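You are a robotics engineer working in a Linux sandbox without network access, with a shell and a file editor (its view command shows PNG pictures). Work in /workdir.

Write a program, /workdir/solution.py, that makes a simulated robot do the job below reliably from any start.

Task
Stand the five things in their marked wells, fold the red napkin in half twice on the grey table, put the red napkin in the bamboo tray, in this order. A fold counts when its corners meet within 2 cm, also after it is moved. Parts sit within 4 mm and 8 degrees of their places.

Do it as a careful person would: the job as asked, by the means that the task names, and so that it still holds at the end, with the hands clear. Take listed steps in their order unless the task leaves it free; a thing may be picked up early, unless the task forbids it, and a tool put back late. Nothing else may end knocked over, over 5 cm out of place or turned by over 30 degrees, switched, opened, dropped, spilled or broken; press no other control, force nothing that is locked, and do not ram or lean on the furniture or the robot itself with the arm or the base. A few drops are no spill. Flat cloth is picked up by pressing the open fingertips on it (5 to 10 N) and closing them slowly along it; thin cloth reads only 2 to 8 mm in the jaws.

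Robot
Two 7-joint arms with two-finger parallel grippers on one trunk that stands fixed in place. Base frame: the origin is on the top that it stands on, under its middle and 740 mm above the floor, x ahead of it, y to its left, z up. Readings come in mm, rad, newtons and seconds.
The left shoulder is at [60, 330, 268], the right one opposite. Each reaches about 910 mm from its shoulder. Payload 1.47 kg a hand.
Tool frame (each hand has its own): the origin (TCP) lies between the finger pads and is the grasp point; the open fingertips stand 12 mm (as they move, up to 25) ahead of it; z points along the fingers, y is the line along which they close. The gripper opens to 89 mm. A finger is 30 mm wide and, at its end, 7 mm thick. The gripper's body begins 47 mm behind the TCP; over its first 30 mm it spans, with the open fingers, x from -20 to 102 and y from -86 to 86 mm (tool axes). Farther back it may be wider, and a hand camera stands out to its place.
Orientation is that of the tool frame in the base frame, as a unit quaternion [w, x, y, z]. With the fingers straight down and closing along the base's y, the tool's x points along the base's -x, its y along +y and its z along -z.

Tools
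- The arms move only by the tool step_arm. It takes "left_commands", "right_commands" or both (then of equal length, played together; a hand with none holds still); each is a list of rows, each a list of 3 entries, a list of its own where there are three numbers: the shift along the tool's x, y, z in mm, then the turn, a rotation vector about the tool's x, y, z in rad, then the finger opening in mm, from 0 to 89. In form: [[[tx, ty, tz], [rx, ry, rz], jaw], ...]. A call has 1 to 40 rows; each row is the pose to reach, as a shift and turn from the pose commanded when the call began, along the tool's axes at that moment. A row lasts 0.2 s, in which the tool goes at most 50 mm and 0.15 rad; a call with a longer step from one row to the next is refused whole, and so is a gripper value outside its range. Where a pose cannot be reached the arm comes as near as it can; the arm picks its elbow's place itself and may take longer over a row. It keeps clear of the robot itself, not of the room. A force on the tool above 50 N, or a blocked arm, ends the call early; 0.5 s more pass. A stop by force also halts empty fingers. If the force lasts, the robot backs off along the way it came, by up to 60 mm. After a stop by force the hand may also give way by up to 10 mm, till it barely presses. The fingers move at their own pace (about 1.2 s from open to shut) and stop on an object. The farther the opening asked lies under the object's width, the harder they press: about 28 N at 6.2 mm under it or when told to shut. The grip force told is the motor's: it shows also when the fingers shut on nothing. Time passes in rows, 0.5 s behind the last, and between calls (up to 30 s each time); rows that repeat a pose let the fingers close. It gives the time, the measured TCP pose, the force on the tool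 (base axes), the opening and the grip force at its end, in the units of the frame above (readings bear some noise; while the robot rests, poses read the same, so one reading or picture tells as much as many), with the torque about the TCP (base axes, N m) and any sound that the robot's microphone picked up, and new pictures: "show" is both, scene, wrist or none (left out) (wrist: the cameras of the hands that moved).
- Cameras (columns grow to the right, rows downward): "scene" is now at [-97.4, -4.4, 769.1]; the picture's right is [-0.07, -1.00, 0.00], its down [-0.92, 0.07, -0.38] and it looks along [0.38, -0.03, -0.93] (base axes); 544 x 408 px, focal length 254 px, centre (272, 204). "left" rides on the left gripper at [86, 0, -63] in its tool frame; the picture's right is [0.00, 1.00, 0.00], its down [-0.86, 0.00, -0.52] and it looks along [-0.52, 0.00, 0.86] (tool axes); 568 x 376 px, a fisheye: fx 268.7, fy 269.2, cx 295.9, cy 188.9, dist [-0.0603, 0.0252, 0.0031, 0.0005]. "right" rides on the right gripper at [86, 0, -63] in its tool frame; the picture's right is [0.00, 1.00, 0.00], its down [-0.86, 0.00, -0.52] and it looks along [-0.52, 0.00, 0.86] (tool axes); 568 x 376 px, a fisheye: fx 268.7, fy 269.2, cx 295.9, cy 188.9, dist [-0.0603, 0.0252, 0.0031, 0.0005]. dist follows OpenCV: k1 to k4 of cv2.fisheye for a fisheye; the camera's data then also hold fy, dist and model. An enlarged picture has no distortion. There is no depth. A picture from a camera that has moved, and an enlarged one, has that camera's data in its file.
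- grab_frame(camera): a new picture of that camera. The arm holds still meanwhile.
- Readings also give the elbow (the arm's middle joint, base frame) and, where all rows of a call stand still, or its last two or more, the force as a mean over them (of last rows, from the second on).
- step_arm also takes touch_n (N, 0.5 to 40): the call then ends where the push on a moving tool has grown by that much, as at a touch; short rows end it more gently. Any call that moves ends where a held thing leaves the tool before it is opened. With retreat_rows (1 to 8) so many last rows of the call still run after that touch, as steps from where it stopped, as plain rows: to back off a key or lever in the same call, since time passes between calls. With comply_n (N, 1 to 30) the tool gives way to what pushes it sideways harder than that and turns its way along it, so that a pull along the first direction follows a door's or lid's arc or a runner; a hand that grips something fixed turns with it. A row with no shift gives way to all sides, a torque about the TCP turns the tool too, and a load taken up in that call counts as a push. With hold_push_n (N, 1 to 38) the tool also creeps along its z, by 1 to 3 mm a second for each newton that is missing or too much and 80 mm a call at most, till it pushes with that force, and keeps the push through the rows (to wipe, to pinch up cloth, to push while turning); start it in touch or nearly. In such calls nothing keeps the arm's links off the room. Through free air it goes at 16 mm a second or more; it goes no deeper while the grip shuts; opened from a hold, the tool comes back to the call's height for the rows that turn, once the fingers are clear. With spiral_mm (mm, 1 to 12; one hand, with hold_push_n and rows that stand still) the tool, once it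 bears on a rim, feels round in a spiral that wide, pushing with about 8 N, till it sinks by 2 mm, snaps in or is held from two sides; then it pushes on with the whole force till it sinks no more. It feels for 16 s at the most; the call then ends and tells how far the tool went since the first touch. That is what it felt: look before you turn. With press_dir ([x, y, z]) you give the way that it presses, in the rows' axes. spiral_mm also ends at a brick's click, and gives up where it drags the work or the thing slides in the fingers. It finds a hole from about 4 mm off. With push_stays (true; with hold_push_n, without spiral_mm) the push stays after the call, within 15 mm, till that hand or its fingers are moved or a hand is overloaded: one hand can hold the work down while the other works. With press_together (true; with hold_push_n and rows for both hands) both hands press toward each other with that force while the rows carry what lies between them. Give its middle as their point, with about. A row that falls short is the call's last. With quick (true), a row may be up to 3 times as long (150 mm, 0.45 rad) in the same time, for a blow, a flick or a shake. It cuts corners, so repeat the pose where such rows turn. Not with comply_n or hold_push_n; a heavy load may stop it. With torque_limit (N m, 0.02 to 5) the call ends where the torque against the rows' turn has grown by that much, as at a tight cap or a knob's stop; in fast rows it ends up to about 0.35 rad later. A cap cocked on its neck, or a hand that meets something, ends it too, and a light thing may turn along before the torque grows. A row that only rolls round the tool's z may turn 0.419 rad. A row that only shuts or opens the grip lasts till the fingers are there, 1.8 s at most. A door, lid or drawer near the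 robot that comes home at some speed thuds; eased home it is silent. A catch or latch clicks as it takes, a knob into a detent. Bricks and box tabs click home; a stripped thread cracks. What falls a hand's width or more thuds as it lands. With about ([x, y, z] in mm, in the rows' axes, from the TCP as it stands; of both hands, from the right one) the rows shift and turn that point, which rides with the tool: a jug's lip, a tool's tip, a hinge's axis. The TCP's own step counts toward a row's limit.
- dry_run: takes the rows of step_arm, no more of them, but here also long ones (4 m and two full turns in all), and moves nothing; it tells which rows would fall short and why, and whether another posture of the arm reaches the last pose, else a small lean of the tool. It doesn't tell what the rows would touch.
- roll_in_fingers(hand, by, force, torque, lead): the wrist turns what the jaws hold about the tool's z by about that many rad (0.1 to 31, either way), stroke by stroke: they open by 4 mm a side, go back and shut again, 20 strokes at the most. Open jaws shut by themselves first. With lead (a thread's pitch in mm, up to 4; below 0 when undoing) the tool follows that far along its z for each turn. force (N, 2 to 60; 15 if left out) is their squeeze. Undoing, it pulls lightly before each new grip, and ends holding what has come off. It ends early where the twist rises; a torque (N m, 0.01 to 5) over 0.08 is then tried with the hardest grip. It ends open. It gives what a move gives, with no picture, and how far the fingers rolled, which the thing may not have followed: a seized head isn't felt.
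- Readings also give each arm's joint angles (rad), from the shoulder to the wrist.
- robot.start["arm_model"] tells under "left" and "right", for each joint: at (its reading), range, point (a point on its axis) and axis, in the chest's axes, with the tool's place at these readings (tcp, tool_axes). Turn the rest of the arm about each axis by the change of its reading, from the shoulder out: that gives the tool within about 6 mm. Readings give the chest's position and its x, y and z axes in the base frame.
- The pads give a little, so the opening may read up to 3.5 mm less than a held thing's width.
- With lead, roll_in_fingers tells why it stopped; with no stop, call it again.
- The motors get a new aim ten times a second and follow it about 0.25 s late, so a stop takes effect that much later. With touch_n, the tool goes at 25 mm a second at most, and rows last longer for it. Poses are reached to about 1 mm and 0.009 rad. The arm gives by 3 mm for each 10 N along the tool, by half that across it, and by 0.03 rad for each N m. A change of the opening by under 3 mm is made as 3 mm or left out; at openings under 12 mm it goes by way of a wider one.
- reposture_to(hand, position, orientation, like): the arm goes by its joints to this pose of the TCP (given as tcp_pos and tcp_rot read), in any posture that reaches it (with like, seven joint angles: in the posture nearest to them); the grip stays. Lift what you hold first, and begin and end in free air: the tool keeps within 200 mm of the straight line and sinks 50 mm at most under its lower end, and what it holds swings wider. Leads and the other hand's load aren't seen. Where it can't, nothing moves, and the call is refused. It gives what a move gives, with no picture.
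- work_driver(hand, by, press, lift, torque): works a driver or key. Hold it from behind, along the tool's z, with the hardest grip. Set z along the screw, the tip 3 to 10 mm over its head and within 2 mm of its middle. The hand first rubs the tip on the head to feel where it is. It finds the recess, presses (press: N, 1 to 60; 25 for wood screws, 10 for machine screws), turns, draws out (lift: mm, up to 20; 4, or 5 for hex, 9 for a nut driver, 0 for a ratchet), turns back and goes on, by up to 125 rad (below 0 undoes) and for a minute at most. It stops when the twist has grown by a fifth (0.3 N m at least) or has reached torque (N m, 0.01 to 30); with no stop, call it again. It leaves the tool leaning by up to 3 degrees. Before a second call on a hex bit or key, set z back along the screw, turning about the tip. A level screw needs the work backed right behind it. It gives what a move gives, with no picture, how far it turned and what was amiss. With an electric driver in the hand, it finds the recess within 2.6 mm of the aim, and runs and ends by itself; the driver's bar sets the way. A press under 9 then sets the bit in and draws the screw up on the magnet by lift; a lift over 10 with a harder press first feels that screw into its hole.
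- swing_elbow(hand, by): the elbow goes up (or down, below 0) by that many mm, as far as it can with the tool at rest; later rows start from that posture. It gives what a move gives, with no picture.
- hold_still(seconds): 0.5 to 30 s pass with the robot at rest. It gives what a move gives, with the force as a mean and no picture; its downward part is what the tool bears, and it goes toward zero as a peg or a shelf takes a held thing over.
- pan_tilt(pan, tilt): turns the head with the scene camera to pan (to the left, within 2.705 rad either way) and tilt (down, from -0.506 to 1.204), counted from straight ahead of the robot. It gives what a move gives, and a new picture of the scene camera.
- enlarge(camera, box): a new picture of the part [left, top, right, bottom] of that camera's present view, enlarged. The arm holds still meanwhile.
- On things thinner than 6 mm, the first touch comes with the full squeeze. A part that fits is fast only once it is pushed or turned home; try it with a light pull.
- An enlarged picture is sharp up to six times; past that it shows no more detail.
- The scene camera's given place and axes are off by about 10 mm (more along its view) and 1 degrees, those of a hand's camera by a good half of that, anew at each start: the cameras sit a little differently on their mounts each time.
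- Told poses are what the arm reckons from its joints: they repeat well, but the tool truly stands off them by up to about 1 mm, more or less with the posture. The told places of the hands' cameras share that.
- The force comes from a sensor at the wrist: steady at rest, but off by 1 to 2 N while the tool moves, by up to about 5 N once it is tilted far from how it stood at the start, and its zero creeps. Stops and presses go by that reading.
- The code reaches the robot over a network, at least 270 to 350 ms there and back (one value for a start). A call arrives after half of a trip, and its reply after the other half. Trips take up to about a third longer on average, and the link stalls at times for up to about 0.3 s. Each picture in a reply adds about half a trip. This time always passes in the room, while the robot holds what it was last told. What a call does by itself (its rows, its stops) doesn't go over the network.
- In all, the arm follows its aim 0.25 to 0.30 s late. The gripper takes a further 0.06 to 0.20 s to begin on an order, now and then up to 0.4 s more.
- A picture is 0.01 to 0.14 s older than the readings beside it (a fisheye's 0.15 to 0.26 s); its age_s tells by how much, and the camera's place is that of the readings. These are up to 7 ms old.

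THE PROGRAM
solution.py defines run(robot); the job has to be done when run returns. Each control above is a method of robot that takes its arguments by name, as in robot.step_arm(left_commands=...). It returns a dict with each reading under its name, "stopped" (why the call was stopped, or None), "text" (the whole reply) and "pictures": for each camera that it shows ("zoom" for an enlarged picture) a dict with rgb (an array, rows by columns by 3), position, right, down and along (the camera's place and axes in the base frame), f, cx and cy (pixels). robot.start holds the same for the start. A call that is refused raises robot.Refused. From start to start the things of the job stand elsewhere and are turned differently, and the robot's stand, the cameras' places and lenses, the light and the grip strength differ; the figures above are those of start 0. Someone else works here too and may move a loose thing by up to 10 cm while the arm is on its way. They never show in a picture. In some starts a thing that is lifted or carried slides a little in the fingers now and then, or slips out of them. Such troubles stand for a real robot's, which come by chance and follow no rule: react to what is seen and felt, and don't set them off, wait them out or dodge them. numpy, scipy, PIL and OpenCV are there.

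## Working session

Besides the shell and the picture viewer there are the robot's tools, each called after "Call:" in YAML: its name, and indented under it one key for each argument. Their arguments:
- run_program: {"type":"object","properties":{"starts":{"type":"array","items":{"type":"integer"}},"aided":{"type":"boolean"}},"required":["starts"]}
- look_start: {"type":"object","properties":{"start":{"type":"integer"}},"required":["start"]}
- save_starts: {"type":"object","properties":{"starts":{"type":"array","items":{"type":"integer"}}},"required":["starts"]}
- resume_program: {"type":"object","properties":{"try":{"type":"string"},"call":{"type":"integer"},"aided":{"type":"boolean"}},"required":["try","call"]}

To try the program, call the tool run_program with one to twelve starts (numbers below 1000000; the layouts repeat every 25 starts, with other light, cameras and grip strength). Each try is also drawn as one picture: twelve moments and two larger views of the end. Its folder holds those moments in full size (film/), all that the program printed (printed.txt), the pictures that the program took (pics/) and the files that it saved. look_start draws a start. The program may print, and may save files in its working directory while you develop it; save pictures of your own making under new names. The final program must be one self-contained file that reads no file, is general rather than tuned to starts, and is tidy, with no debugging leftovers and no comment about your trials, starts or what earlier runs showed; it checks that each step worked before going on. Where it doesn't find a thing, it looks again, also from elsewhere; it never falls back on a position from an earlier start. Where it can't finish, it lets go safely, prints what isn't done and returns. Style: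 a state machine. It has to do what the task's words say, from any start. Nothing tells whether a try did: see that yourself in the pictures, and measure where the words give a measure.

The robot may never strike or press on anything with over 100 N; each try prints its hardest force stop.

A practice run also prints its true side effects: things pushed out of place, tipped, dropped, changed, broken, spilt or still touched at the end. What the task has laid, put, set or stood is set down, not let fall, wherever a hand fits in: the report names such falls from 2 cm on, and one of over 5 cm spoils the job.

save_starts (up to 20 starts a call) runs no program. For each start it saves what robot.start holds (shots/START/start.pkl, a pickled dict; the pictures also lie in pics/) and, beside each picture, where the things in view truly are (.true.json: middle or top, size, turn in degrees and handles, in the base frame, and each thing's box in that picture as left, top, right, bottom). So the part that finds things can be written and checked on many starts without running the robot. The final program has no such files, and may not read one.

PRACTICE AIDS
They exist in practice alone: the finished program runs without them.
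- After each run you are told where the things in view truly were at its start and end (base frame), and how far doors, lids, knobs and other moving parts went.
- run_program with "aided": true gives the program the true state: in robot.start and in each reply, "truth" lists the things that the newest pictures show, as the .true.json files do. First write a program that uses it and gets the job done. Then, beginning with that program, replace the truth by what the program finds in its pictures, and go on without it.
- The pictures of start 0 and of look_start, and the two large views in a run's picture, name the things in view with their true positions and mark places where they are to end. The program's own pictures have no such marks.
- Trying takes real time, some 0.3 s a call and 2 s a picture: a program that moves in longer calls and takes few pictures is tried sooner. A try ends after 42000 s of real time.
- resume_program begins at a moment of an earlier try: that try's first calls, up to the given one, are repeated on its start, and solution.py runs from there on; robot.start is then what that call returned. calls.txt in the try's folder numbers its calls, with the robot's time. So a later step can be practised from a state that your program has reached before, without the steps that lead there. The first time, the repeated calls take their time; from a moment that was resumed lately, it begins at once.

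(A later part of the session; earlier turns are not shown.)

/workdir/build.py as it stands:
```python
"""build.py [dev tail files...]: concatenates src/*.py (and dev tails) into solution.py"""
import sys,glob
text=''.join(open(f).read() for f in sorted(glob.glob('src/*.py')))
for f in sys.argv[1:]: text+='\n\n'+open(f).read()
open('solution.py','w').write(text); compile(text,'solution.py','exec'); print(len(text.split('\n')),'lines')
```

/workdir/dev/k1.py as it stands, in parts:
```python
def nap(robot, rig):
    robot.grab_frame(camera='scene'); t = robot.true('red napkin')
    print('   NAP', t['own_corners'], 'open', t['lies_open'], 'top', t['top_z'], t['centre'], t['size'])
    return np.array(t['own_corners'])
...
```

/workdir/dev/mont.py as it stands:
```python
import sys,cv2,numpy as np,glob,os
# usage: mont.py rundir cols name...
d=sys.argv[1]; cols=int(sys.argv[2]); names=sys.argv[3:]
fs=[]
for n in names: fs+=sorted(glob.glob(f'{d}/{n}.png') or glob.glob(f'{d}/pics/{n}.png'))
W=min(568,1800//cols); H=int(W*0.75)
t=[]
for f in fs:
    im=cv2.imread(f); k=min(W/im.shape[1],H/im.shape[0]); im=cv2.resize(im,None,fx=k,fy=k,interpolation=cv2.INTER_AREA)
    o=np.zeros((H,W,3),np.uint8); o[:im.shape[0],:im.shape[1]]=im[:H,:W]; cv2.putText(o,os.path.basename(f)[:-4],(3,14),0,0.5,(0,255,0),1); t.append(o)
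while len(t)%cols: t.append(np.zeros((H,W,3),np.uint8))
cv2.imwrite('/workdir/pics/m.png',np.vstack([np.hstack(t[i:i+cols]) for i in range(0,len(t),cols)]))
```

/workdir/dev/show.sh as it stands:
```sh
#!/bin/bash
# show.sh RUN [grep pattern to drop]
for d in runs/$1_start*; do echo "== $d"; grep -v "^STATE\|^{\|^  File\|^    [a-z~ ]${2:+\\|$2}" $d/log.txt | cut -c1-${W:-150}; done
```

```bash
cd /workdir; W=170 dev/show.sh 015 '^\[0\|true\|top \|well '; W=250 dev/show.sh 016
```

```text
== runs/015_start0
  heading 144.79575300515936 rating 18.962153663770966 13
   foot [219.85 256.76  95.  ] lag [ 0.37 -0.33 -0.3 ]
   off [0.39 0.27] 29.628619291487325
   poke [-1.67 -1.58] [-2.01 -0.93] z 19.1 [  0.    0.2   0.9 -20.    0.   10. ] contact [  4.81 -48.69]
   poke [2.28 0.27] [1.82 0.56] z 16.4 [  0.1   0.    0.3 -20.  -10.   20. ] contact [ 16.32 -78.43]
   off [-0.32  0.33]
   short 0.0 [0.28 0.53]
  heading 110.27228430025681 rating 19.80766922526503 11
  heading 113.28261697988245 rating 19.80766922526503 11
   foot [238.59 272.49  95.  ] lag [ 0.02 -1.64 -0.9 ]
   off [-0.31  0.71] 30.79956458577783
   poke [ 1.08 -2.03] [ 0.69 -1.39] z 16.4 [  0.    0.2   0.7 -20.  -10.  -10. ] contact [ 17.34 -59.42]
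   poke [0.35 2.27] [-0.11  3.11] z 16.2 [ -0.3   0.1   0.4 -70.  -50.  -30. ] contact [ 183.08 -203.18]
   off [-0.51  1.11]
   short -1.9000000000000057 [-0.1  1.5]
  heading 116.9263151039311 rating 18.935693713299052 13
   foot [220.02 211.22  95.  ] lag [ 0.09 -0.93 -0.4 ]
   off [ 0.17 -0.14] 29.100010383776258
   poke [-1.97  1.19] [-1.63  0.86] z 18.6 [ 0.1  0.   1.   0.  10.   0. ] contact [-10.28 -11.92]
   poke [ 0.87 -2.13] [ 0.61 -0.68] z 16.2 [ -0.2   0.1  -0.2  40.    0.  -20. ] contact [ -48.94 -185.39]
   off [-0.49  1.52]
   short -0.7000000000000028 [-0.19  2.02]
  heading 79.58487312314799 rating 19.80766922526503 14
   foot [221.92 160.35  95.  ] lag [-0.02 -0.74  0.1 ]
   off [ 0.25 -0.85] 28.76452874704006
   poke [0.62 2.22] [1.08 1.92] z 16.9 [ -0.2  -0.3  -0.1  10.  -20.  -20. ] contact [-310.28 -287.61]
   poke [-1.82 -1.41] [-2.62 -0.08] z 18.3 [  0.   -0.1   0.9 -10.  -10.  -10. ] contact [ 17.19 -18.01]
   off [-0.22  0.22]
   short -0.7000000000000028 [0.08 0.42]
  heading 232.99808975703706 rating 16.422419590427218 14
  heading 232.99808975703706 rating 16.422419590427218 14
  heading 231.8648301525369 rating 16.422419590427218 14
   foot [223.03 113.73  95.  ] lag [ 0.5  -0.95  0.  ]
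   off [-0.7   0.43] 29.801248108192596
   poke [2.3 0. ] [1.2  0.43] z 15.7 [-0.8  1.4  0.4 60.  10.   0. ] contact [ 97.06 -65.89]
   poke [-1.84  1.38] [-2.9   1.73] z 19.6 [ -0.6   0.2   0.9 -50.  -10.  -10. ] contact [ 55.75 -81.38]
   off [-0.5   0.83]
   short 0.5 [-0.3   1.38]
== runs/015_start22
[1, 2, 3, 4] [301.06 269.01   0.01] [ 2.6   7.06 14.96] [-0.33  0.06 -0.05] 0.17686367876339906
  heading 76.85299347407809 rating 19.80766922526503 13
   foot [217.7  256.06  95.  ] lag [-0.13 -0.15  0.3 ]
   off [ 0.05 -0.02] 29.70006354395028
   poke [-1.67 -1.58] [-1.35 -1.62] z 20.2 [ -0.1   0.    0.6  30.  -10.  -30. ] contact [33.32 38.84]
   poke [2.28 0.27] [2.9  0.39] z 20.1 [ 0.4 -0.1  0.4 50.  10.   0. ] contact [-85.83 130.52]
   off [-0.48 -1.18]
   short 1.5 [ 0.22 -0.08]
  heading 98.61560285871236 rating 19.80766922526503 11
   foot [236.3  271.99  95.  ] lag [-1.06 -1.08 -0.6 ]
   off [1.   0.49] 29.792585132332945
   poke [ 1.08 -2.03] [ 1.9  -1.81] z 15.5 [ -0.1   0.7  -0.3  70.  -20.  -20. ] contact [-87.69 -71.2 ]
   poke [0.35 2.27] [0.8  2.89] z 21.1 [-0.1  0.4  1.  20.  10.   0. ] contact [  0.7  -18.59]
   off [0.43 0.25]
   short 1.7000000000000028 [0.73 0.65]
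  heading 104.72238579252908 rating 19.80766922526503 13
   foot [219.37 210.03  95.  ] lag [-0.02 -0.55 -0.4 ]
   off [-0.28  0.1 ] 29.70057233966412
   poke [-1.97  1.19] [-2.38  1.7 ] z 18.9 [ -0.1   0.2   0.7  30.    0.  -20. ] contact [12.59 16.81]
   poke [ 0.87 -2.13] [ 0.72 -2.  ] z 17.9 [ 0.1  1.8  1.1 90.  20.  10. ] contact [-18.06 -16.72]
   off [-0.22 -0.4 ]
   short -0.20000000000000284 [0.32 0.16]
  heading 163.98392604439525 rating 17.679056651863135 14
  heading 171.98392604439525 rating 17.260177631384497 14
  heading 179.98392604439525 rating 16.841298610905856 14
  heading 187.98392604439525 rating 16.422419590427218 14
   foot [222.   157.48  95.  ] lag [-0.28 -1.09  0.7 ]
   off [0.08 1.17] 28.906561739362367
   poke [0.62 2.22] [-0.02  3.07] z 18.6 [  0.   -0.4   0.1 -20.   30.   30. ] contact [-294.58   23.77]
   poke [-1.82 -1.41] [-1.05  1.32] z 14.8 [  1.3  -0.3  -0.8  10.  -80.  -10. ] contact [  0.66 -46.08]
   off [0.95 2.36]
   short 13.099999999999994 [0.49 2.32]
  heading 79.87238800875431 rating 19.80766922526503 14
   foot [221.34 113.9   95.  ] lag [-0.37 -0.9  -0.7 ]
   off [0.56 0.85] 30.20031867409964
   poke [2.3 0. ] [2.36 0.75] z 16.3 [ -0.1  -0.1  -0.1  10.  -10.  -20. ] contact [-150.54 -170.7 ]
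   poke [-1.84  1.38] [-1.84  1.8 ] z 16.6 [  0.2   0.3   1.5  40.    0.  -30. ] contact [-1.04  1.79]
   off [0.66 1.  ]
   short -3.1000000000000014 [0.52 1.34]
== runs/016_start5
Traceback (most recent call last):
KeyError: 'size'
```

```bash
cd /workdir && sed -i "s/, t\['size'\])/)/" dev/k1.py && python3 build.py dev/log.py dev/k1.py
```

```text
941 lines
```

Call:
resume_program:
  try: "014_start5"
  call: 106
  aided: true

```text
start 5: the program ran to its end; ended at 253 s after 19 calls; force stops 0; side effects: none; picture: runs/017_start5/film.png
truly, at the start (base frame, mm): salt shaker middle [387.0, -272.0, 32.0], turned 15.0 degrees; pepper shaker middle [179.0, -304.0, 32.0], turned 64.0 degrees; oil cruet middle [314.0, -231.0, 38.0], turned -174.0 degrees; toothpick case middle [444.0, -383.0, 36.0], turned 26.0 degrees; water cup middle [285.0, -350.0, 36.0], turned -155.0 degrees; red napkin middle [240.0, -18.0, 18.0], its own corners [[216.0, -39.0, 1.0], [161.0, 62.0, 30.0], [245.0, 92.0, 1.0], [302.0, -74.0, 1.0]], 28% lying open; grey table top [154.0, 35.0, 0.0], turned -90.0 degrees; taste tray top [340.0, 320.0, 5.0], turned 90.0 degrees; hand grip middle [286.0, -510.0, 6.0], turned 90.0 degrees; cap nut middle [196.0, -505.0, 9.0], turned -90.0 degrees; bamboo tray middle [300.0, 320.0, 10.0], turned 90.0 degrees; seed catcher middle [285.0, -605.0, 10.0], turned 90.0 degrees; washer middle [86.0, -501.0, 17.0], turned 90.0 degrees; crossbar middle [206.0, -635.0, 9.0], turned 90.0 degrees
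truly, at the end (base frame, mm): salt shaker middle [188.0, 220.0, 37.0], turned 35.0 degrees; pepper shaker middle [187.0, 266.0, 37.0], turned 65.0 degrees; oil cruet middle [187.0, 314.0, 43.0], turned -134.0 degrees; toothpick case middle [187.0, 359.0, 41.0], turned 63.0 degrees; water cup middle [187.0, 410.0, 41.0], turned -121.0 degrees; red napkin middle [365.0, -138.0, 6.0], its own corners [[407.0, -102.0, 1.0], [269.0, 14.0, 1.0], [189.0, -157.0, 1.0], [435.0, -112.0, 2.0]], 45% lying open; grey table top [154.0, 35.0, 0.0], turned -90.0 degrees; taste tray top [340.0, 320.0, 5.0], turned 90.0 degrees; cap nut middle [196.0, -505.0, 9.0], turned -90.0 degrees; washer middle [86.0, -501.0, 17.0], turned 90.0 degrees; hand grip middle [286.0, -510.0, 6.0], turned 90.0 degrees; washer middle [86.0, -547.0, 17.0], turned 90.0 degrees; press spindle middle [86.0, -600.0, 49.0], turned 90.0 degrees; seed catcher middle [285.0, -605.0, 10.0], turned 90.0 degrees
truly, parts that move: red mailer left inner wall turns from 90 (shut) to 0 (open) degrees: 0 at the start, 0 to 0 on the way, 0 at the end; red mailer left wall top turns from 90 (shut) to 0 (open) degrees: 0 at the start, 0 to 0 on the way, 0 at the end; red mailer left outer wall turns from 90 (shut) to 0 (open) degrees: -0 at the start, -0 to -0 on the way, -0 at the end; red mailer left front ear turns from 90 (shut) to 0 (open) degrees: -0 at the start, -0 to -0 on the way, -0 at the end; red mailer left back ear turns from 90 (shut) to 0 (open) degrees: 0 at the start, 0 to 0 on the way, 0 at the end; red mailer left lid wing turns from 90 (shut) to 0 (open) degrees: 0 at the start, 0 to 0 on the way, 0 at the end
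```

```bash
cd /workdir; W=250 dev/show.sh 017; ls runs/017_start5/pics | grep png | tr '\n' ' '; python3 dev/mont.py runs/017_start5 4 '0[0-9][1-9]*' '0[1-9]0*' '[1-9]*'
```

```text
== runs/017_start5
   NAP [[216.0, -39.0, 1.0], [161.0, 62.0, 30.0], [245.0, 92.0, 1.0], [302.0, -74.0, 1.0]] open 0.28 top 53.0 [240.0, -18.0, 18.0]
[ 0.9  -0.4   0.07  2.67  0.03  0.87  2.2 ] [ 0.85 -0.24  0.04  2.6   0.01  0.79  0.88]
   pinch left touch z 25.6 [245.   63.7  26.1] gap 2.0
   pinch right touch z 25.8 [283.5 -54.5  26. ] gap 2.4
   both None [(array([10.4,  1.6, -1.2]), 4.3), (array([-10.3,  -1.2,   0.5]), 2.8)]
   NAP [[402.0, 60.0, 158.0], [265.0, 80.0, 107.0], [202.0, 162.0, 333.0], [444.0, 170.0, 263.0]] open 0.19 top 370.0 [362.0, 109.0, 271.0]
   both None [(array([11.2,  1.2, -0.3]), 4.8), (array([-11.3,   0.5,   7.6]), 4.1)]
   NAP [[410.0, -100.0, 1.0], [272.0, 14.0, 1.0], [201.0, -153.0, 15.0], [445.0, -109.0, 1.0]] open 0.42 top 37.0 [370.0, -137.0, 7.0]
   both None [(array([ 0.6, -0.1, -0.1]), 30.0), (array([-0.4,  0.2,  0. ]), 30.0)]
   both None [(array([ 0.5, -0.1, -0.1]), 30.0), (array([-0.3, -0.1,  0.2]), 30.0)]
Traceback (most recent call last):
<run_path>.Trouble: the left hand cannot reach its goal
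135_scene.png 137_right.png 149_scene.png 150_zoom.png 152_scene.png 
```

View /workdir/pics/m.png

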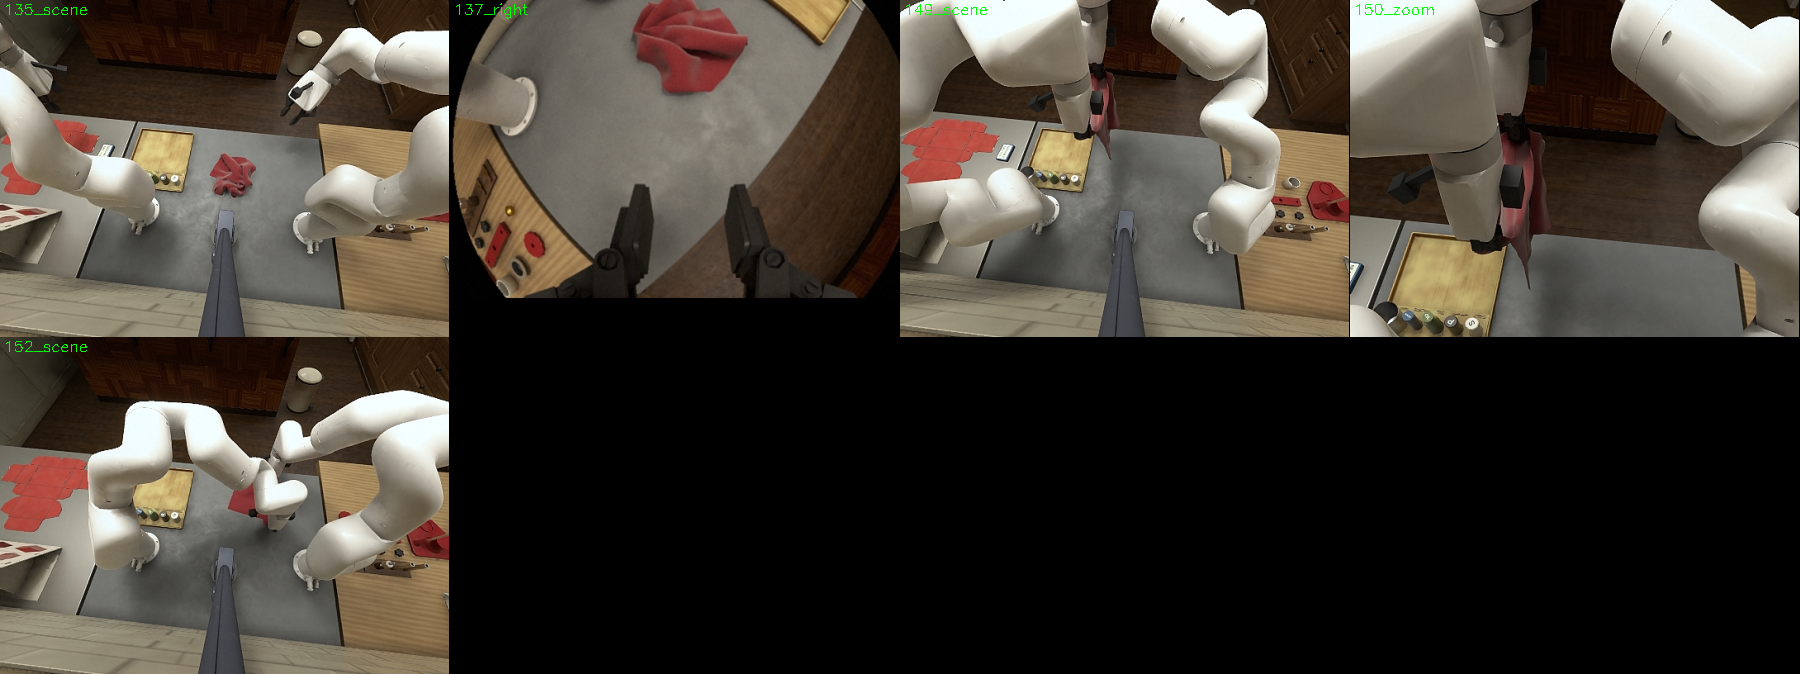

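```bash
cd /workdir && ls && wc -l src/*.py dev/*.py && cat build.py && cat src/a_motion.py
```

```text
build.py
dev
pics
runs
shots
solution.py
src
start0
tab.py
  326 src/a_motion.py
  225 src/b_vision.py
  113 src/c_things.py
  180 src/e_job.py
   51 dev/base.py
   21 dev/c1.py
   10 dev/e1.py
   16 dev/e2.py
   35 dev/e3.py
   29 dev/e4.py
   40 dev/e5.py
   30 dev/e6.py
   36 dev/e7.py
   51 dev/k1.py
   37 dev/kin.py
   17 dev/lib.py
   41 dev/log.py
   12 dev/mont.py
   20 dev/p1.py
   18 dev/t1.py
   10 dev/t2.py
   56 dev/t3.py
   16 dev/t4.py
   17 dev/t5.py
   21 dev/t6.py
    1 dev/whole.py
 1429 total
"""build.py [dev tail files...]: concatenates src/*.py (and dev tails) into solution.py"""
import sys,glob
text=''.join(open(f).read() for f in sorted(glob.glob('src/*.py')))
for f in sys.argv[1:]: text+='\n\n'+open(f).read()
open('solution.py','w').write(text); compile(text,'solution.py','exec'); print(len(text.split('\n')),'lines')
from collections import Counter
from dataclasses import dataclass, replace
from functools import lru_cache
from itertools import combinations, islice, product

import cv2
import numpy as np
from scipy.optimize import least_squares
from scipy.spatial.transform import Rotation

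PI = np.pi
HANDS = ("left", "right")
UP = np.array([0.0, 0.0, 1.0])

# Lengths are in mm and angles in rad, in the base frame. A hand's pose is the array
# [x, y, z, heading, pitch]: heading is the way its camera side faces, and a positive
# pitch swings the fingers from straight down toward that way. The jaws close level.

WALL_X = -115.0         # no part of an arm's axis goes farther back than this
FOOT_ROOM = 74.0        # the hand stays this far from the axis of an arm's foot
FINGERTIP = 23.5        # nearly shut fingertips stand this far ahead of the TCP


class Trouble(Exception):
    """A step did not work out."""


# ---------------------------------------------------------------- geometry

def unit(angle):
    return np.array([np.cos(angle), np.sin(angle)])


def angle_of(vector):
    return float(np.arctan2(vector[1], vector[0]))


def wrap(angle):
    return (angle + PI) % (2 * PI) - PI


def length(vector):
    return np.linalg.norm(vector, axis=-1)


def turned(points, angle):
    """Plane points turned about the origin."""
    c, s = np.cos(angle), np.sin(angle)
    return np.asarray(points) @ np.array([[c, s], [-s, c]])


def at_height(points, z):
    points = np.asarray(points, float)
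    return np.concatenate([points, np.zeros(points.shape[:-1] + (1,)) + z], axis=-1)


def ring(count):
    return unit(np.arange(count) * 2 * PI / count).T


def matrix_of(rotvec):
    return cv2.Rodrigues(np.asarray(rotvec, float))[0]


def rotvec_of(matrix):
    return Rotation.from_matrix(matrix).as_rotvec()


def pose_of(xy, z, heading, pitch=0.0):
    return np.array([xy[0], xy[1], z, heading, pitch], float)


def axes_of(pose):
    """The tool's axes as the columns of a matrix."""
    (c, s), (cp, sp) = unit(pose[3]), unit(pose[4])
    return np.array([[cp * c, s, sp * c], [cp * s, -c, sp * s], [sp, 0.0, -cp]])


def raised(pose, by):
    return pose + [0, 0, by, 0, 0]


def shifted(pose, by):
    return pose + [by[0], by[1], 0, 0, 0]


def steps_between(start, goal, stride, turn=0.14):
    """Poses from after start up to goal, at most stride and turn apart."""
    change = goal - start
    count = int(np.ceil(max(length(change[:3]) / stride, length(change[3:]) / turn, 1)))
    return [start + change * (i + 1) / count for i in range(count)]


@lru_cache
def hand_points(opening):
    """Points all over the fingers, knuckles and the body's near end, in the tool frame."""
    half = opening / 2
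    parts = [((-15, 15), (half, half + 8), (6, FINGERTIP)),
             ((-15, 15), (half, half + 13), (-20, 5)),
             ((-15, 15), (half, half + 20), (-33, -20)),
             ((-15, 15), (half, half + 32), (-47, -34)),
             ((-20, 20), (0, max(half + 42, 60)), (-77, -47)),
             ((-42, 42), (0, 55), (-140, -80))]
    points = []
    for part in parts:
        lines = [np.linspace(a, b, int(np.ceil((b - a) / 11)) + 1) for a, b in part]
        points.append(np.stack(np.meshgrid(*lines), -1).reshape(-1, 3))
    points = np.vstack(points)
    return np.vstack([points, points * [1, -1, 1]])


# ---------------------------------------------------------------- arms

class Arm:
    """Kinematics of one arm, to foresee where its joints and its elbow will go."""

    def __init__(self, model, chest):
        self.zero = np.array(model["at"])
        self.low, self.high = np.array(model["range"]).T
        self.points = np.array(model["point"]) + chest
        self.axes = np.array(model["axis"]) / length(model["axis"])[:, None]
        self.tcp = np.array(model["tcp"]) + chest
        self.tool = np.array(model["tool_axes"]).T
        self.foot = self.points[0, :2]

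    def forward(self, joints):
        """The TCP, the tool's axes, and a point and the direction of each joint's axis."""
        turn, shift = np.eye(3), np.zeros(3)
        points, axes = np.empty((7, 3)), np.empty((7, 3))
        for i in range(7):
            points[i], axes[i] = turn @ self.points[i] + shift, turn @ self.axes[i]
            step = matrix_of(axes[i] * (joints[i] - self.zero[i]))
            turn, shift = step @ turn, step @ (shift - points[i]) + points[i]
        return turn @ self.tcp + shift, turn @ self.tool, points, axes

    def solve(self, pose, joints, free=np.ones(7), rounds=10):
        """Joint angles for the pose by least change of the free joints, or None."""
        want, usable = axes_of(pose), free
        for _ in range(rounds):
            tcp, tool, points, axes = self.forward(joints)
            error = np.r_[(pose[:3] - tcp) / 300, cv2.Rodrigues(want @ tool.T)[0].ravel()]
            if np.abs(error).max() < 2e-3:
                return joints
            jacobian = np.vstack([np.cross(axes, tcp - points).T / 300, axes.T]) * usable
            change = jacobian.T @ np.linalg.solve(jacobian @ jacobian.T + 1e-4 * np.eye(6), error)
            wanted = joints + change * min(1.0, 0.5 / np.abs(change).max())
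            joints = np.clip(wanted, self.low + 0.05, self.high - 0.05)
            usable = usable * (joints == wanted)
        return None

    def is_sound(self, joints):
        """Whether there is such a posture and its elbow is off the wall."""
        return joints is not None and self.forward(joints)[2][2:5, 0].min() > WALL_X

    def posture(self, pose):
        """Joint angles for the pose with the elbow as straight up as it can be, or None."""
        wrist = pose[:3] - 247 * axes_of(pose)[:, 2]
        bearing, side = angle_of(wrist[:2] - self.foot), np.sign(self.axes[0, 2])
        seed = np.array([side * bearing, 0, 0, 2.0, 0, 1.1, side * wrap(bearing - pose[3])])
        joints = self.solve(pose, seed, np.array([1, 1, 0, 1, 1, 1, 1]), 30)
        joints = self.solve(pose, seed, rounds=30) if joints is None else joints
        return joints if self.is_sound(joints) else None

    def follow(self, joints, poses):
        """Joint angles after the poses are followed in turn; None if that is unsound."""
        for pose in poses:
            joints = self.solve(pose, joints)
            if not self.is_sound(joints):
                return None
        return joints

    def foot_room(self, pose, opening):
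        """How near the hand comes to the axis of its own arm's foot."""
        return length((hand_points(opening) @ axes_of(pose).T + pose[:3])[:, :2] - self.foot).min()

    def elbow_lean(self, joints):
        """How far the elbow stands beside the upright plane through shoulder and wrist."""
        points = self.forward(joints)[2][:, :2] - self.foot
        return abs(turned(points[3], -angle_of(points[4]))[1])


class Rig:
    """The robot's controls in terms of poses in the base frame."""

    def __init__(self, robot):
        self.robot = robot
        self.reading = robot.start
        chest = np.array(robot.start["chest position"])
        self.arms = {hand: Arm(robot.start["arm_model"][hand], chest) for hand in HANDS}
        self.jaw = {hand: min(89.0, self.gap(hand)) for hand in HANDS}
        self.aim = {hand: self.measured(hand) for hand in HANDS}
        self.fix = {camera: np.zeros(6) for camera in HANDS + ("scene",)}

    def gap(self, hand):
        return float(self.reading[hand + "_finger_gap"])

    def force(self, hand):
        return np.array(self.reading[hand + "_force"], float)

    def joints(self, hand):
        return np.array(self.reading[hand + "_joint angles"], float)

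    def measured(self, hand):
        w, x, y, z = self.reading[hand + "_tcp_rot"]
        return (np.array(self.reading[hand + "_tcp_pos"], float),
                Rotation.from_quat([x, y, z, w]).as_matrix())

    def pose(self, hand):
        """The pose last commanded."""
        place, axes = self.aim[hand]
        return np.r_[place, np.arctan2(axes[0, 1], -axes[1, 1]), np.arctan2(axes[2, 0], -axes[2, 2])]

    def rows(self, hand, poses, jaws):
        place, axes = self.aim[hand]
        return [[(axes.T @ (pose[:3] - place)).tolist(),
                 rotvec_of(axes.T @ axes_of(pose)).tolist(), float(jaw)]
                for pose, jaw in zip(poses, jaws)]

    def play(self, tracks, jaws=None, **options):
        """Plays a list of poses for each hand, together. Returns why it stopped, or None.

        jaws gives a hand one opening, or one for each pose.
        """
        count = max(len(poses) for poses in tracks.values())
        tracks = {hand: list(poses) + [poses[-1]] * (count - len(poses)) for hand, poses in tracks.items()}
        jaws = {hand: np.zeros(count) + (jaws or {}).get(hand, self.jaw[hand]) for hand in tracks}
        first = 0
        while first < count:
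            last = min(count, first + 40)
            while max(abs(poses[last - 1][3] - poses[first][3]) for poses in tracks.values()) > 2.7:
                last -= 1
            commands = {hand + "_commands": self.rows(hand, poses[first:last], jaws[hand][first:last])
                        for hand, poses in tracks.items()}
            self.reading = self.robot.step_arm(**commands, **options)
            stopped = self.reading["stopped"]
            for hand, poses in tracks.items():
                self.jaw[hand] = float(jaws[hand][last - 1])
                self.aim[hand] = poses[last - 1][:3].copy(), axes_of(poses[last - 1])
                if stopped or "hold_push_n" in options or self.lag(hand) > 6:
                    self.aim[hand] = self.measured(hand)
            if stopped:
                return stopped
            first = last
        return None

    def lag(self, hand):
        return float(length(self.measured(hand)[0] - self.aim[hand][0]))

    def line(self, hand, goals, stride=45.0):
        """Poses in straight lines through the goals, turning the short way to the first."""
        pose, poses = self.pose(hand), []
        pose[3] = goals[0][3] + wrap(pose[3] - goals[0][3])
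        for goal in goals:
            poses += steps_between(pose, goal, stride)
            pose = goal
        return poses

    def move(self, hand, *goals, stride=45.0, jaw=None, **options):
        """Moves one hand in straight lines. Returns why it stopped, or None."""
        return self.play({hand: self.line(hand, goals, stride)},
                         None if jaw is None else {hand: jaw}, **options)

    def set_jaw(self, hand, opening):
        return self.play({hand: [self.pose(hand)]}, {hand: opening})

    def reaches(self, hand, poses):
        """Whether the robot itself finds all of the poses in reach, taken in turn."""
        rows = self.rows(hand, poses, [self.jaw[hand]] * len(poses))
        return "short" not in self.robot.dry_run(**{hand + "_commands": rows})["text"]

    def repose(self, hand, joints):
        """Brings an arm into a posture by its joints, through free air."""
        place, axes = self.arms[hand].forward(joints)[:2]
        x, y, z, w = Rotation.from_matrix(axes).as_quat()
        try:
            self.reading = self.robot.reposture_to(hand=hand, position=place.tolist(),
                                                   orientation=[w, x, y, z], like=joints.tolist())
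        except self.robot.Refused as refusal:
            raise Trouble(f"the {hand} arm cannot change its posture: {refusal}")
        self.aim[hand] = place, axes
        if self.reading["stopped"] or self.lag(hand) > 6:
            self.aim[hand] = self.measured(hand)
            raise Trouble(f"the {hand} arm did not arrive")

    def route(self, hand, goal):
        """A straight way to the goal that keeps the arm sound and its elbow up, or None."""
        arm, poses = self.arms[hand], self.line(hand, [goal])
        joints = arm.follow(self.joints(hand), poses)
        return poses if joints is not None and arm.elbow_lean(joints) < 90 else None

    def travel(self, hand, goal, jaw=None):
        """Takes an empty hand to a pose in free air: straight if it can, else by its joints."""
        poses = self.route(hand, goal)
        if poses is None or self.play({hand: poses}, None if jaw is None else {hand: jaw}) \
                or length(self.measured(hand)[0] - goal[:3]) > 6:
            joints = self.arms[hand].posture(goal)
            if joints is None:
                raise Trouble(f"the {hand} hand cannot reach its goal")
            self.repose(hand, joints)
            if jaw is not None and abs(jaw - self.gap(hand)) > 2:
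                self.set_jaw(hand, jaw)

    def look(self, camera, around=None):
        """A new picture at rest: the whole view, or enlarged so that it just holds the points."""
        self.reading = self.robot.hold_still(seconds=0.5)
        if around is None:
            picture = self.robot.grab_frame(camera=camera)["pictures"][camera]
        else:
            whole = self.foreseen(camera)
            pixels = whole.project(np.asarray(around, float))
            size = np.array(whole.rgb.shape[1::-1])
            box = np.r_[np.clip(pixels.min(0), 0, size - 20), np.clip(pixels.max(0) + 1, 20, size)]
            picture = self.robot.enlarge(camera=camera, box=[int(v) for v in box])["pictures"]["zoom"]
        return View(picture, self.fix[camera], self.hand_of(camera))

    def hand_of(self, camera):
        return (*self.measured(camera), self.gap(camera)) if camera in HANDS else None

    def foreseen(self, camera):
        """The camera's view from where it is now, with the picture taken at the start."""
        picture = dict(self.robot.start["pictures"][camera])
        if camera in HANDS:
            place, axes = self.measured(camera)
            picture["position"] = place + axes @ CAMERA_PLACE
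            picture["right"], picture["down"], picture["along"] = CAMERA_AXES @ axes.T
        return View(picture, self.fix[camera])
```

```bash
cd /workdir && cat src/b_vision.py
```

```text
# ---------------------------------------------------------------- cameras

CAMERA_PLACE = np.array([86.0, 0.0, -63.0])
CAMERA_AXES = np.array([[0, 1, 0], [-0.8555, 0, -0.5178], [-0.5178, 0, 0.8555]])
STRAIGHT_DOWN = 0.544   # the pitch at which a hand's camera looks straight down


class View:
    """A picture and its camera. fix is the camera's true shift and turn on its mount."""

    def __init__(self, picture, fix, hand=None):
        self.picture, self.hand = picture, hand
        self.rgb = np.asarray(picture["rgb"], np.float32)
        self.focal = np.array([picture["f"], picture.get("fy", picture["f"])], float)
        self.centre = np.array([picture["cx"], picture["cy"]], float) - 0.5
        self.dist = picture["dist"] if picture.get("model") == "fisheye" else None
        self.mount(fix)

    def mount(self, fix):
        told = np.array([self.picture[name] for name in ("right", "down", "along")], float)
        self.place = np.array(self.picture["position"], float) + fix[:3] @ told
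        self.axes = matrix_of(fix[3:]).T @ told

    def project(self, points):
        local = (points - self.place) @ self.axes.T
        flat = local[..., :2] / np.maximum(local[..., 2:], 1.0)
        if self.dist is not None:
            radius = np.maximum(length(flat), 1e-9)
            slant = np.arctan(radius)
            bent = slant * np.polyval([*self.dist[::-1], 1.0], slant ** 2)
            flat = flat * (bent / radius)[..., None]
        return flat * self.focal + self.centre

    def sample(self, image, points, outside=0):
        """The image's values where a two-dimensional array of points is seen."""
        return cv2.remap(image, self.project(points).astype(np.float32), None, cv2.INTER_LINEAR,
                         borderValue=(outside,) * 4)

    def open_part(self):
        """1 where the picture shows the room, 0 where it shows the hand or lies off the lens."""
        mask = np.ones(self.rgb.shape[:2], np.float32)
        if self.dist is not None:
            rows, columns = np.indices(mask.shape)
            mask[np.hypot(columns - self.centre[0], rows - self.centre[1]) > 1.04 * self.focal[0]] = 0
        if self.hand is not None:
            place, axes, opening = self.hand
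            half, tip = opening / 2, FINGERTIP + 2 - 11 * (opening / 89) ** 3
            boxes = [((-17, 17), (side * (half - 2), side * (half + wide)), ends)
                     for side in (-1, 1) for wide, ends in ((14, (-25, tip)), (38, (-60, tip - 44)))]
            for box in boxes + [((-20, 24), (-90, 90), (-70, -45))]:
                corners = np.stack(np.meshgrid(*[np.linspace(*ends, 3) for ends in box]), -1)
                pixels = self.project(corners.reshape(-1, 3) @ axes.T + place)
                cv2.fillConvexPoly(mask, cv2.convexHull(np.clip(pixels, -9e3, 9e3).astype(np.int32)), 0)
        return mask


class Plan:
    """A square grid of places in a level plane; rows run along x and columns along y."""

    def __init__(self, low, high, cell):
        self.low, self.cell = np.array(low, float), cell
        lines = [np.arange(a, b, cell) for a, b in zip(low, high)]
        self.places = np.stack(np.meshgrid(*lines, indexing="ij"), -1)

    def draw(self, view, image, z, outside=0):
        return view.sample(image, at_height(self.places, z), outside)

    def place_of(self, pixels):
        """Places of (column, row) pairs."""
        return self.low + np.asarray(pixels, float)[..., ::-1] * self.cell

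    def pixel_of(self, places):
        return ((np.asarray(places, float) - self.low) / self.cell)[..., ::-1]


def blurred(image, sigma):
    return cv2.GaussianBlur(image, (0, 0), sigma)


def trace_circle(view, image, middle, z, radius, reach, rising=False, mask=None):
    """Follows a level circle's edge, looking reach to either side of where it is expected.

    Returns its middle, its radius and the share of its round that was seen as an edge.
    rising asks for an image that grows brighter outward.
    """
    ways, middle = ring(72), np.array(middle, float)
    mask = view.open_part() if mask is None else mask
    share = 0.0
    for span in (reach, max(reach / 2.5, 1.2), 1.2):
        offsets = np.linspace(-span, span, 41)
        points = at_height(middle + ways[:, None] * (radius + offsets)[:, None], z)
        slope = np.gradient(view.sample(image, points).reshape(72, 41, -1), offsets, axis=1)
        slope = slope.mean(-1) if rising else length(slope)
        slope[:, [0, -1]] = 0
        best = slope.argmax(1)
        usable = (view.sample(mask, points).min(1) > 0.99) & (slope.max(1) > 1.5) & (best > 1) & (best < 39)
        if usable.sum() < 12:
            return middle, radius, 0.0
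        design, edges = np.c_[ways, np.ones(72)][usable], offsets[best][usable]
        weights, change = np.ones(len(edges)), np.zeros(3)
        for scale in (span, span / 2, span / 4, 0.35, 0.35):
            change = np.linalg.solve((design.T * weights) @ design + np.diag([0.05, 0.05, 2.0]),
                                     (design.T * weights) @ edges)
            weights = 1 / (1 + ((edges - design @ change) / scale) ** 2) ** 2
        middle, radius = middle + change[:2], radius + change[2]
        share = np.sum(np.abs(edges - design @ change) < 0.6) / 72
    return middle, radius, share


# ---------------------------------------------------------------- tray

TRAY_SIZE = np.array([300.0, 258.0])
TRAY_RIM = 20.0
TRAY_FLOOR = 5.0
TRAY_OPEN = np.array([[-64.0, -123.0], [144.0, 123.0]])    # the open part, from the tray's middle
WELL_TOP = 21.5
WELLS = np.array([[-112.0, y] for y in (-100.0, -54.0, -6.0, 39.0, 90.0)])
WELL_RADII = np.array([16.0, 16.0, 18.0, 13.0, 28.0])


def on_tray(tray, points):
    """Base-frame places of points given in the frame of a tray at (x, y, turn)."""
    return tray[:2] + turned(points, tray[2])


def beyond_tray(tray, places):
    """How far places lie outside the tray; below zero they lie within it."""
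    return (np.abs(turned(places - tray[:2], -tray[2])) - TRAY_SIZE / 2).max(-1)


def corners_of(low, high):
    return np.array([low, [high[0], low[1]], high, [low[0], high[1]]], float)


def find_tray(view):
    """The tray's rough (x, y, turn): a yellow rectangle of its size with no yellow round it."""
    plan = Plan((-20, -400), (680, 660), 5.0)
    red, green, blue = np.moveaxis(plan.draw(view, blurred(view.rgb, 1.0), TRAY_RIM) + 8, -1, 0)
    tint = np.log(np.sqrt(red * green) / blue)
    grey = np.median(tint[np.abs(plan.places - (250, 0)).max(-1) < 220])
    yellow = ((tint - grey > 0.22) & (green > 0.62 * red) & (green > 45)).astype(np.float32)
    offsets = Plan((-225, -225), (226, 226), 5.0).places
    best = (0.0, None)
    for turn in np.radians(np.arange(-24, 25, 3)):
        beyond = beyond_tray(np.array([0, 0, turn]), offsets)
        inner, outer = beyond < 0, (beyond > 0) & (beyond < 30)
        pattern = (inner / inner.sum() - 0.8 * outer / outer.sum()).astype(np.float32)
        score = cv2.filter2D(yellow, -1, pattern, borderType=cv2.BORDER_CONSTANT)
        if score.max() > best[0]:
            best = score.max(), np.r_[plan.places.reshape(-1, 2)[score.argmax()], turn]
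    return best[1] if best[0] > 0.5 else None


def find_wells(view, tray, wanted, reach):
    """Middles of the wanted wells, by number, that are seen within reach of where they were."""
    light = blurred(view.rgb[..., :2].mean(-1), 0.8)
    mask = view.open_part()
    middles = on_tray(tray, WELLS)
    margin = reach + 45
    plan = Plan(middles.min(0) - margin, middles.max(0) + margin, 1.0)
    flat = blurred(np.log(plan.draw(view, light, WELL_TOP) + 10), 1.5)
    clear = cv2.erode(plan.draw(view, mask, WELL_TOP), np.ones((9, 9)))
    slopes = np.array(np.gradient(flat)) * clear
    slopes *= 0.03 / np.maximum(np.hypot(*slopes), 0.03)
    offsets = Plan((-32, -32), (33, 33), 1.0).places
    rims = {}
    for i in wanted:
        band = np.exp(-0.5 * (length(offsets) - WELL_RADII[i]) ** 2)
        outward = offsets / np.maximum(length(offsets), 1)[..., None] * (band / band.sum())[..., None]
        rims[i] = sum(cv2.filter2D(slopes[k].astype(np.float32), -1, outward[..., k]) for k in (0, 1))
    shifts = Plan((-reach, -reach), (reach + 1, reach + 1), 1.0).places
    broad = {i: cv2.dilate(rim, np.ones((7, 7))) + rim for i, rim in rims.items()}
    best = (-np.inf, middles)
    for turn in np.radians(np.arange(-6, 7, 2)):
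        row = middles[2] + turned(middles - middles[2], turn)
        score = sum(cv2.remap(broad[i], plan.pixel_of(row[i] + shifts).astype(np.float32), None, 1)
                    for i in wanted) - 0.01 * abs(turn)
        if score.max() > best[0]:
            best = score.max(), row + shifts.reshape(-1, 2)[score.argmax()]
    found = {}
    for i in wanted:
        near = np.where(length(plan.places - best[1][i]) < 7, rims[i], -1)
        guess = plan.places.reshape(-1, 2)[near.argmax()]
        middle, radius, share = trace_circle(view, light, guess, WELL_TOP, WELL_RADII[i], 3.0, True, mask)
        if share > 0.5 and abs(radius / WELL_RADII[i] - 1) < 0.12:
            found[i] = middle
    return found


def word_slimness(view, tray, well):
    """Length over height of the word that is printed beside a well."""
    cells = Plan((-84, WELLS[well, 1] - 23), (-66, WELLS[well, 1] + 23), 0.4).places
    light = view.sample(view.rgb.mean(-1), at_height(on_tray(tray, cells), WELL_TOP))
    paper = cv2.morphologyEx(blurred(light, 1.0), cv2.MORPH_CLOSE, np.ones((11, 11)))
    ink = 1 - blurred(light, 1.0) / np.maximum(paper, 1)
    across, along = cells[ink > 0.45 * np.percentile(ink, 98)].T
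    return np.ptp(np.percentile(along, [3, 97])) / max(np.ptp(np.percentile(across, [8, 92])), 1.0)


def read_labels(view, tray):
    """The well for each label. Three go by their size; PEPPER is a slimmer word than SALT."""
    salt, pepper = sorted((0, 1), key=lambda well: word_slimness(view, tray, well))
    return {"SALT": salt, "PEPPER": pepper, "OIL": 2, "PICKS": 3, "WATER": 4}


def calibrate(sightings, tray):
    """Fits the tray's place and the camera's mount to where the wells were seen.

    sightings lists (view, well numbers, pixels). Returns the tray, the camera's fix and
    the largest miss in mm.
    """
    def misses(values):
        found = []
        for view, numbers, pixels in sightings:
            view.mount(values[3:])
            wells = at_height(on_tray(values[:3], WELLS[numbers]), WELL_TOP)
            found.append((view.project(wells) - pixels) * (view.place[2] - WELL_TOP) / view.focal)
        return np.concatenate(found).ravel()

    spread = np.array([5, 5, 8, 0.01, 0.01, 0.01])
    fit = least_squares(lambda values: np.r_[misses(values) / 0.5, values[3:] / spread],
                        np.r_[tray, np.zeros(6)], x_scale=np.r_[5, 5, 0.02, spread])
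    return fit.x[:3], fit.x[3:], np.abs(misses(fit.x)).max()
```

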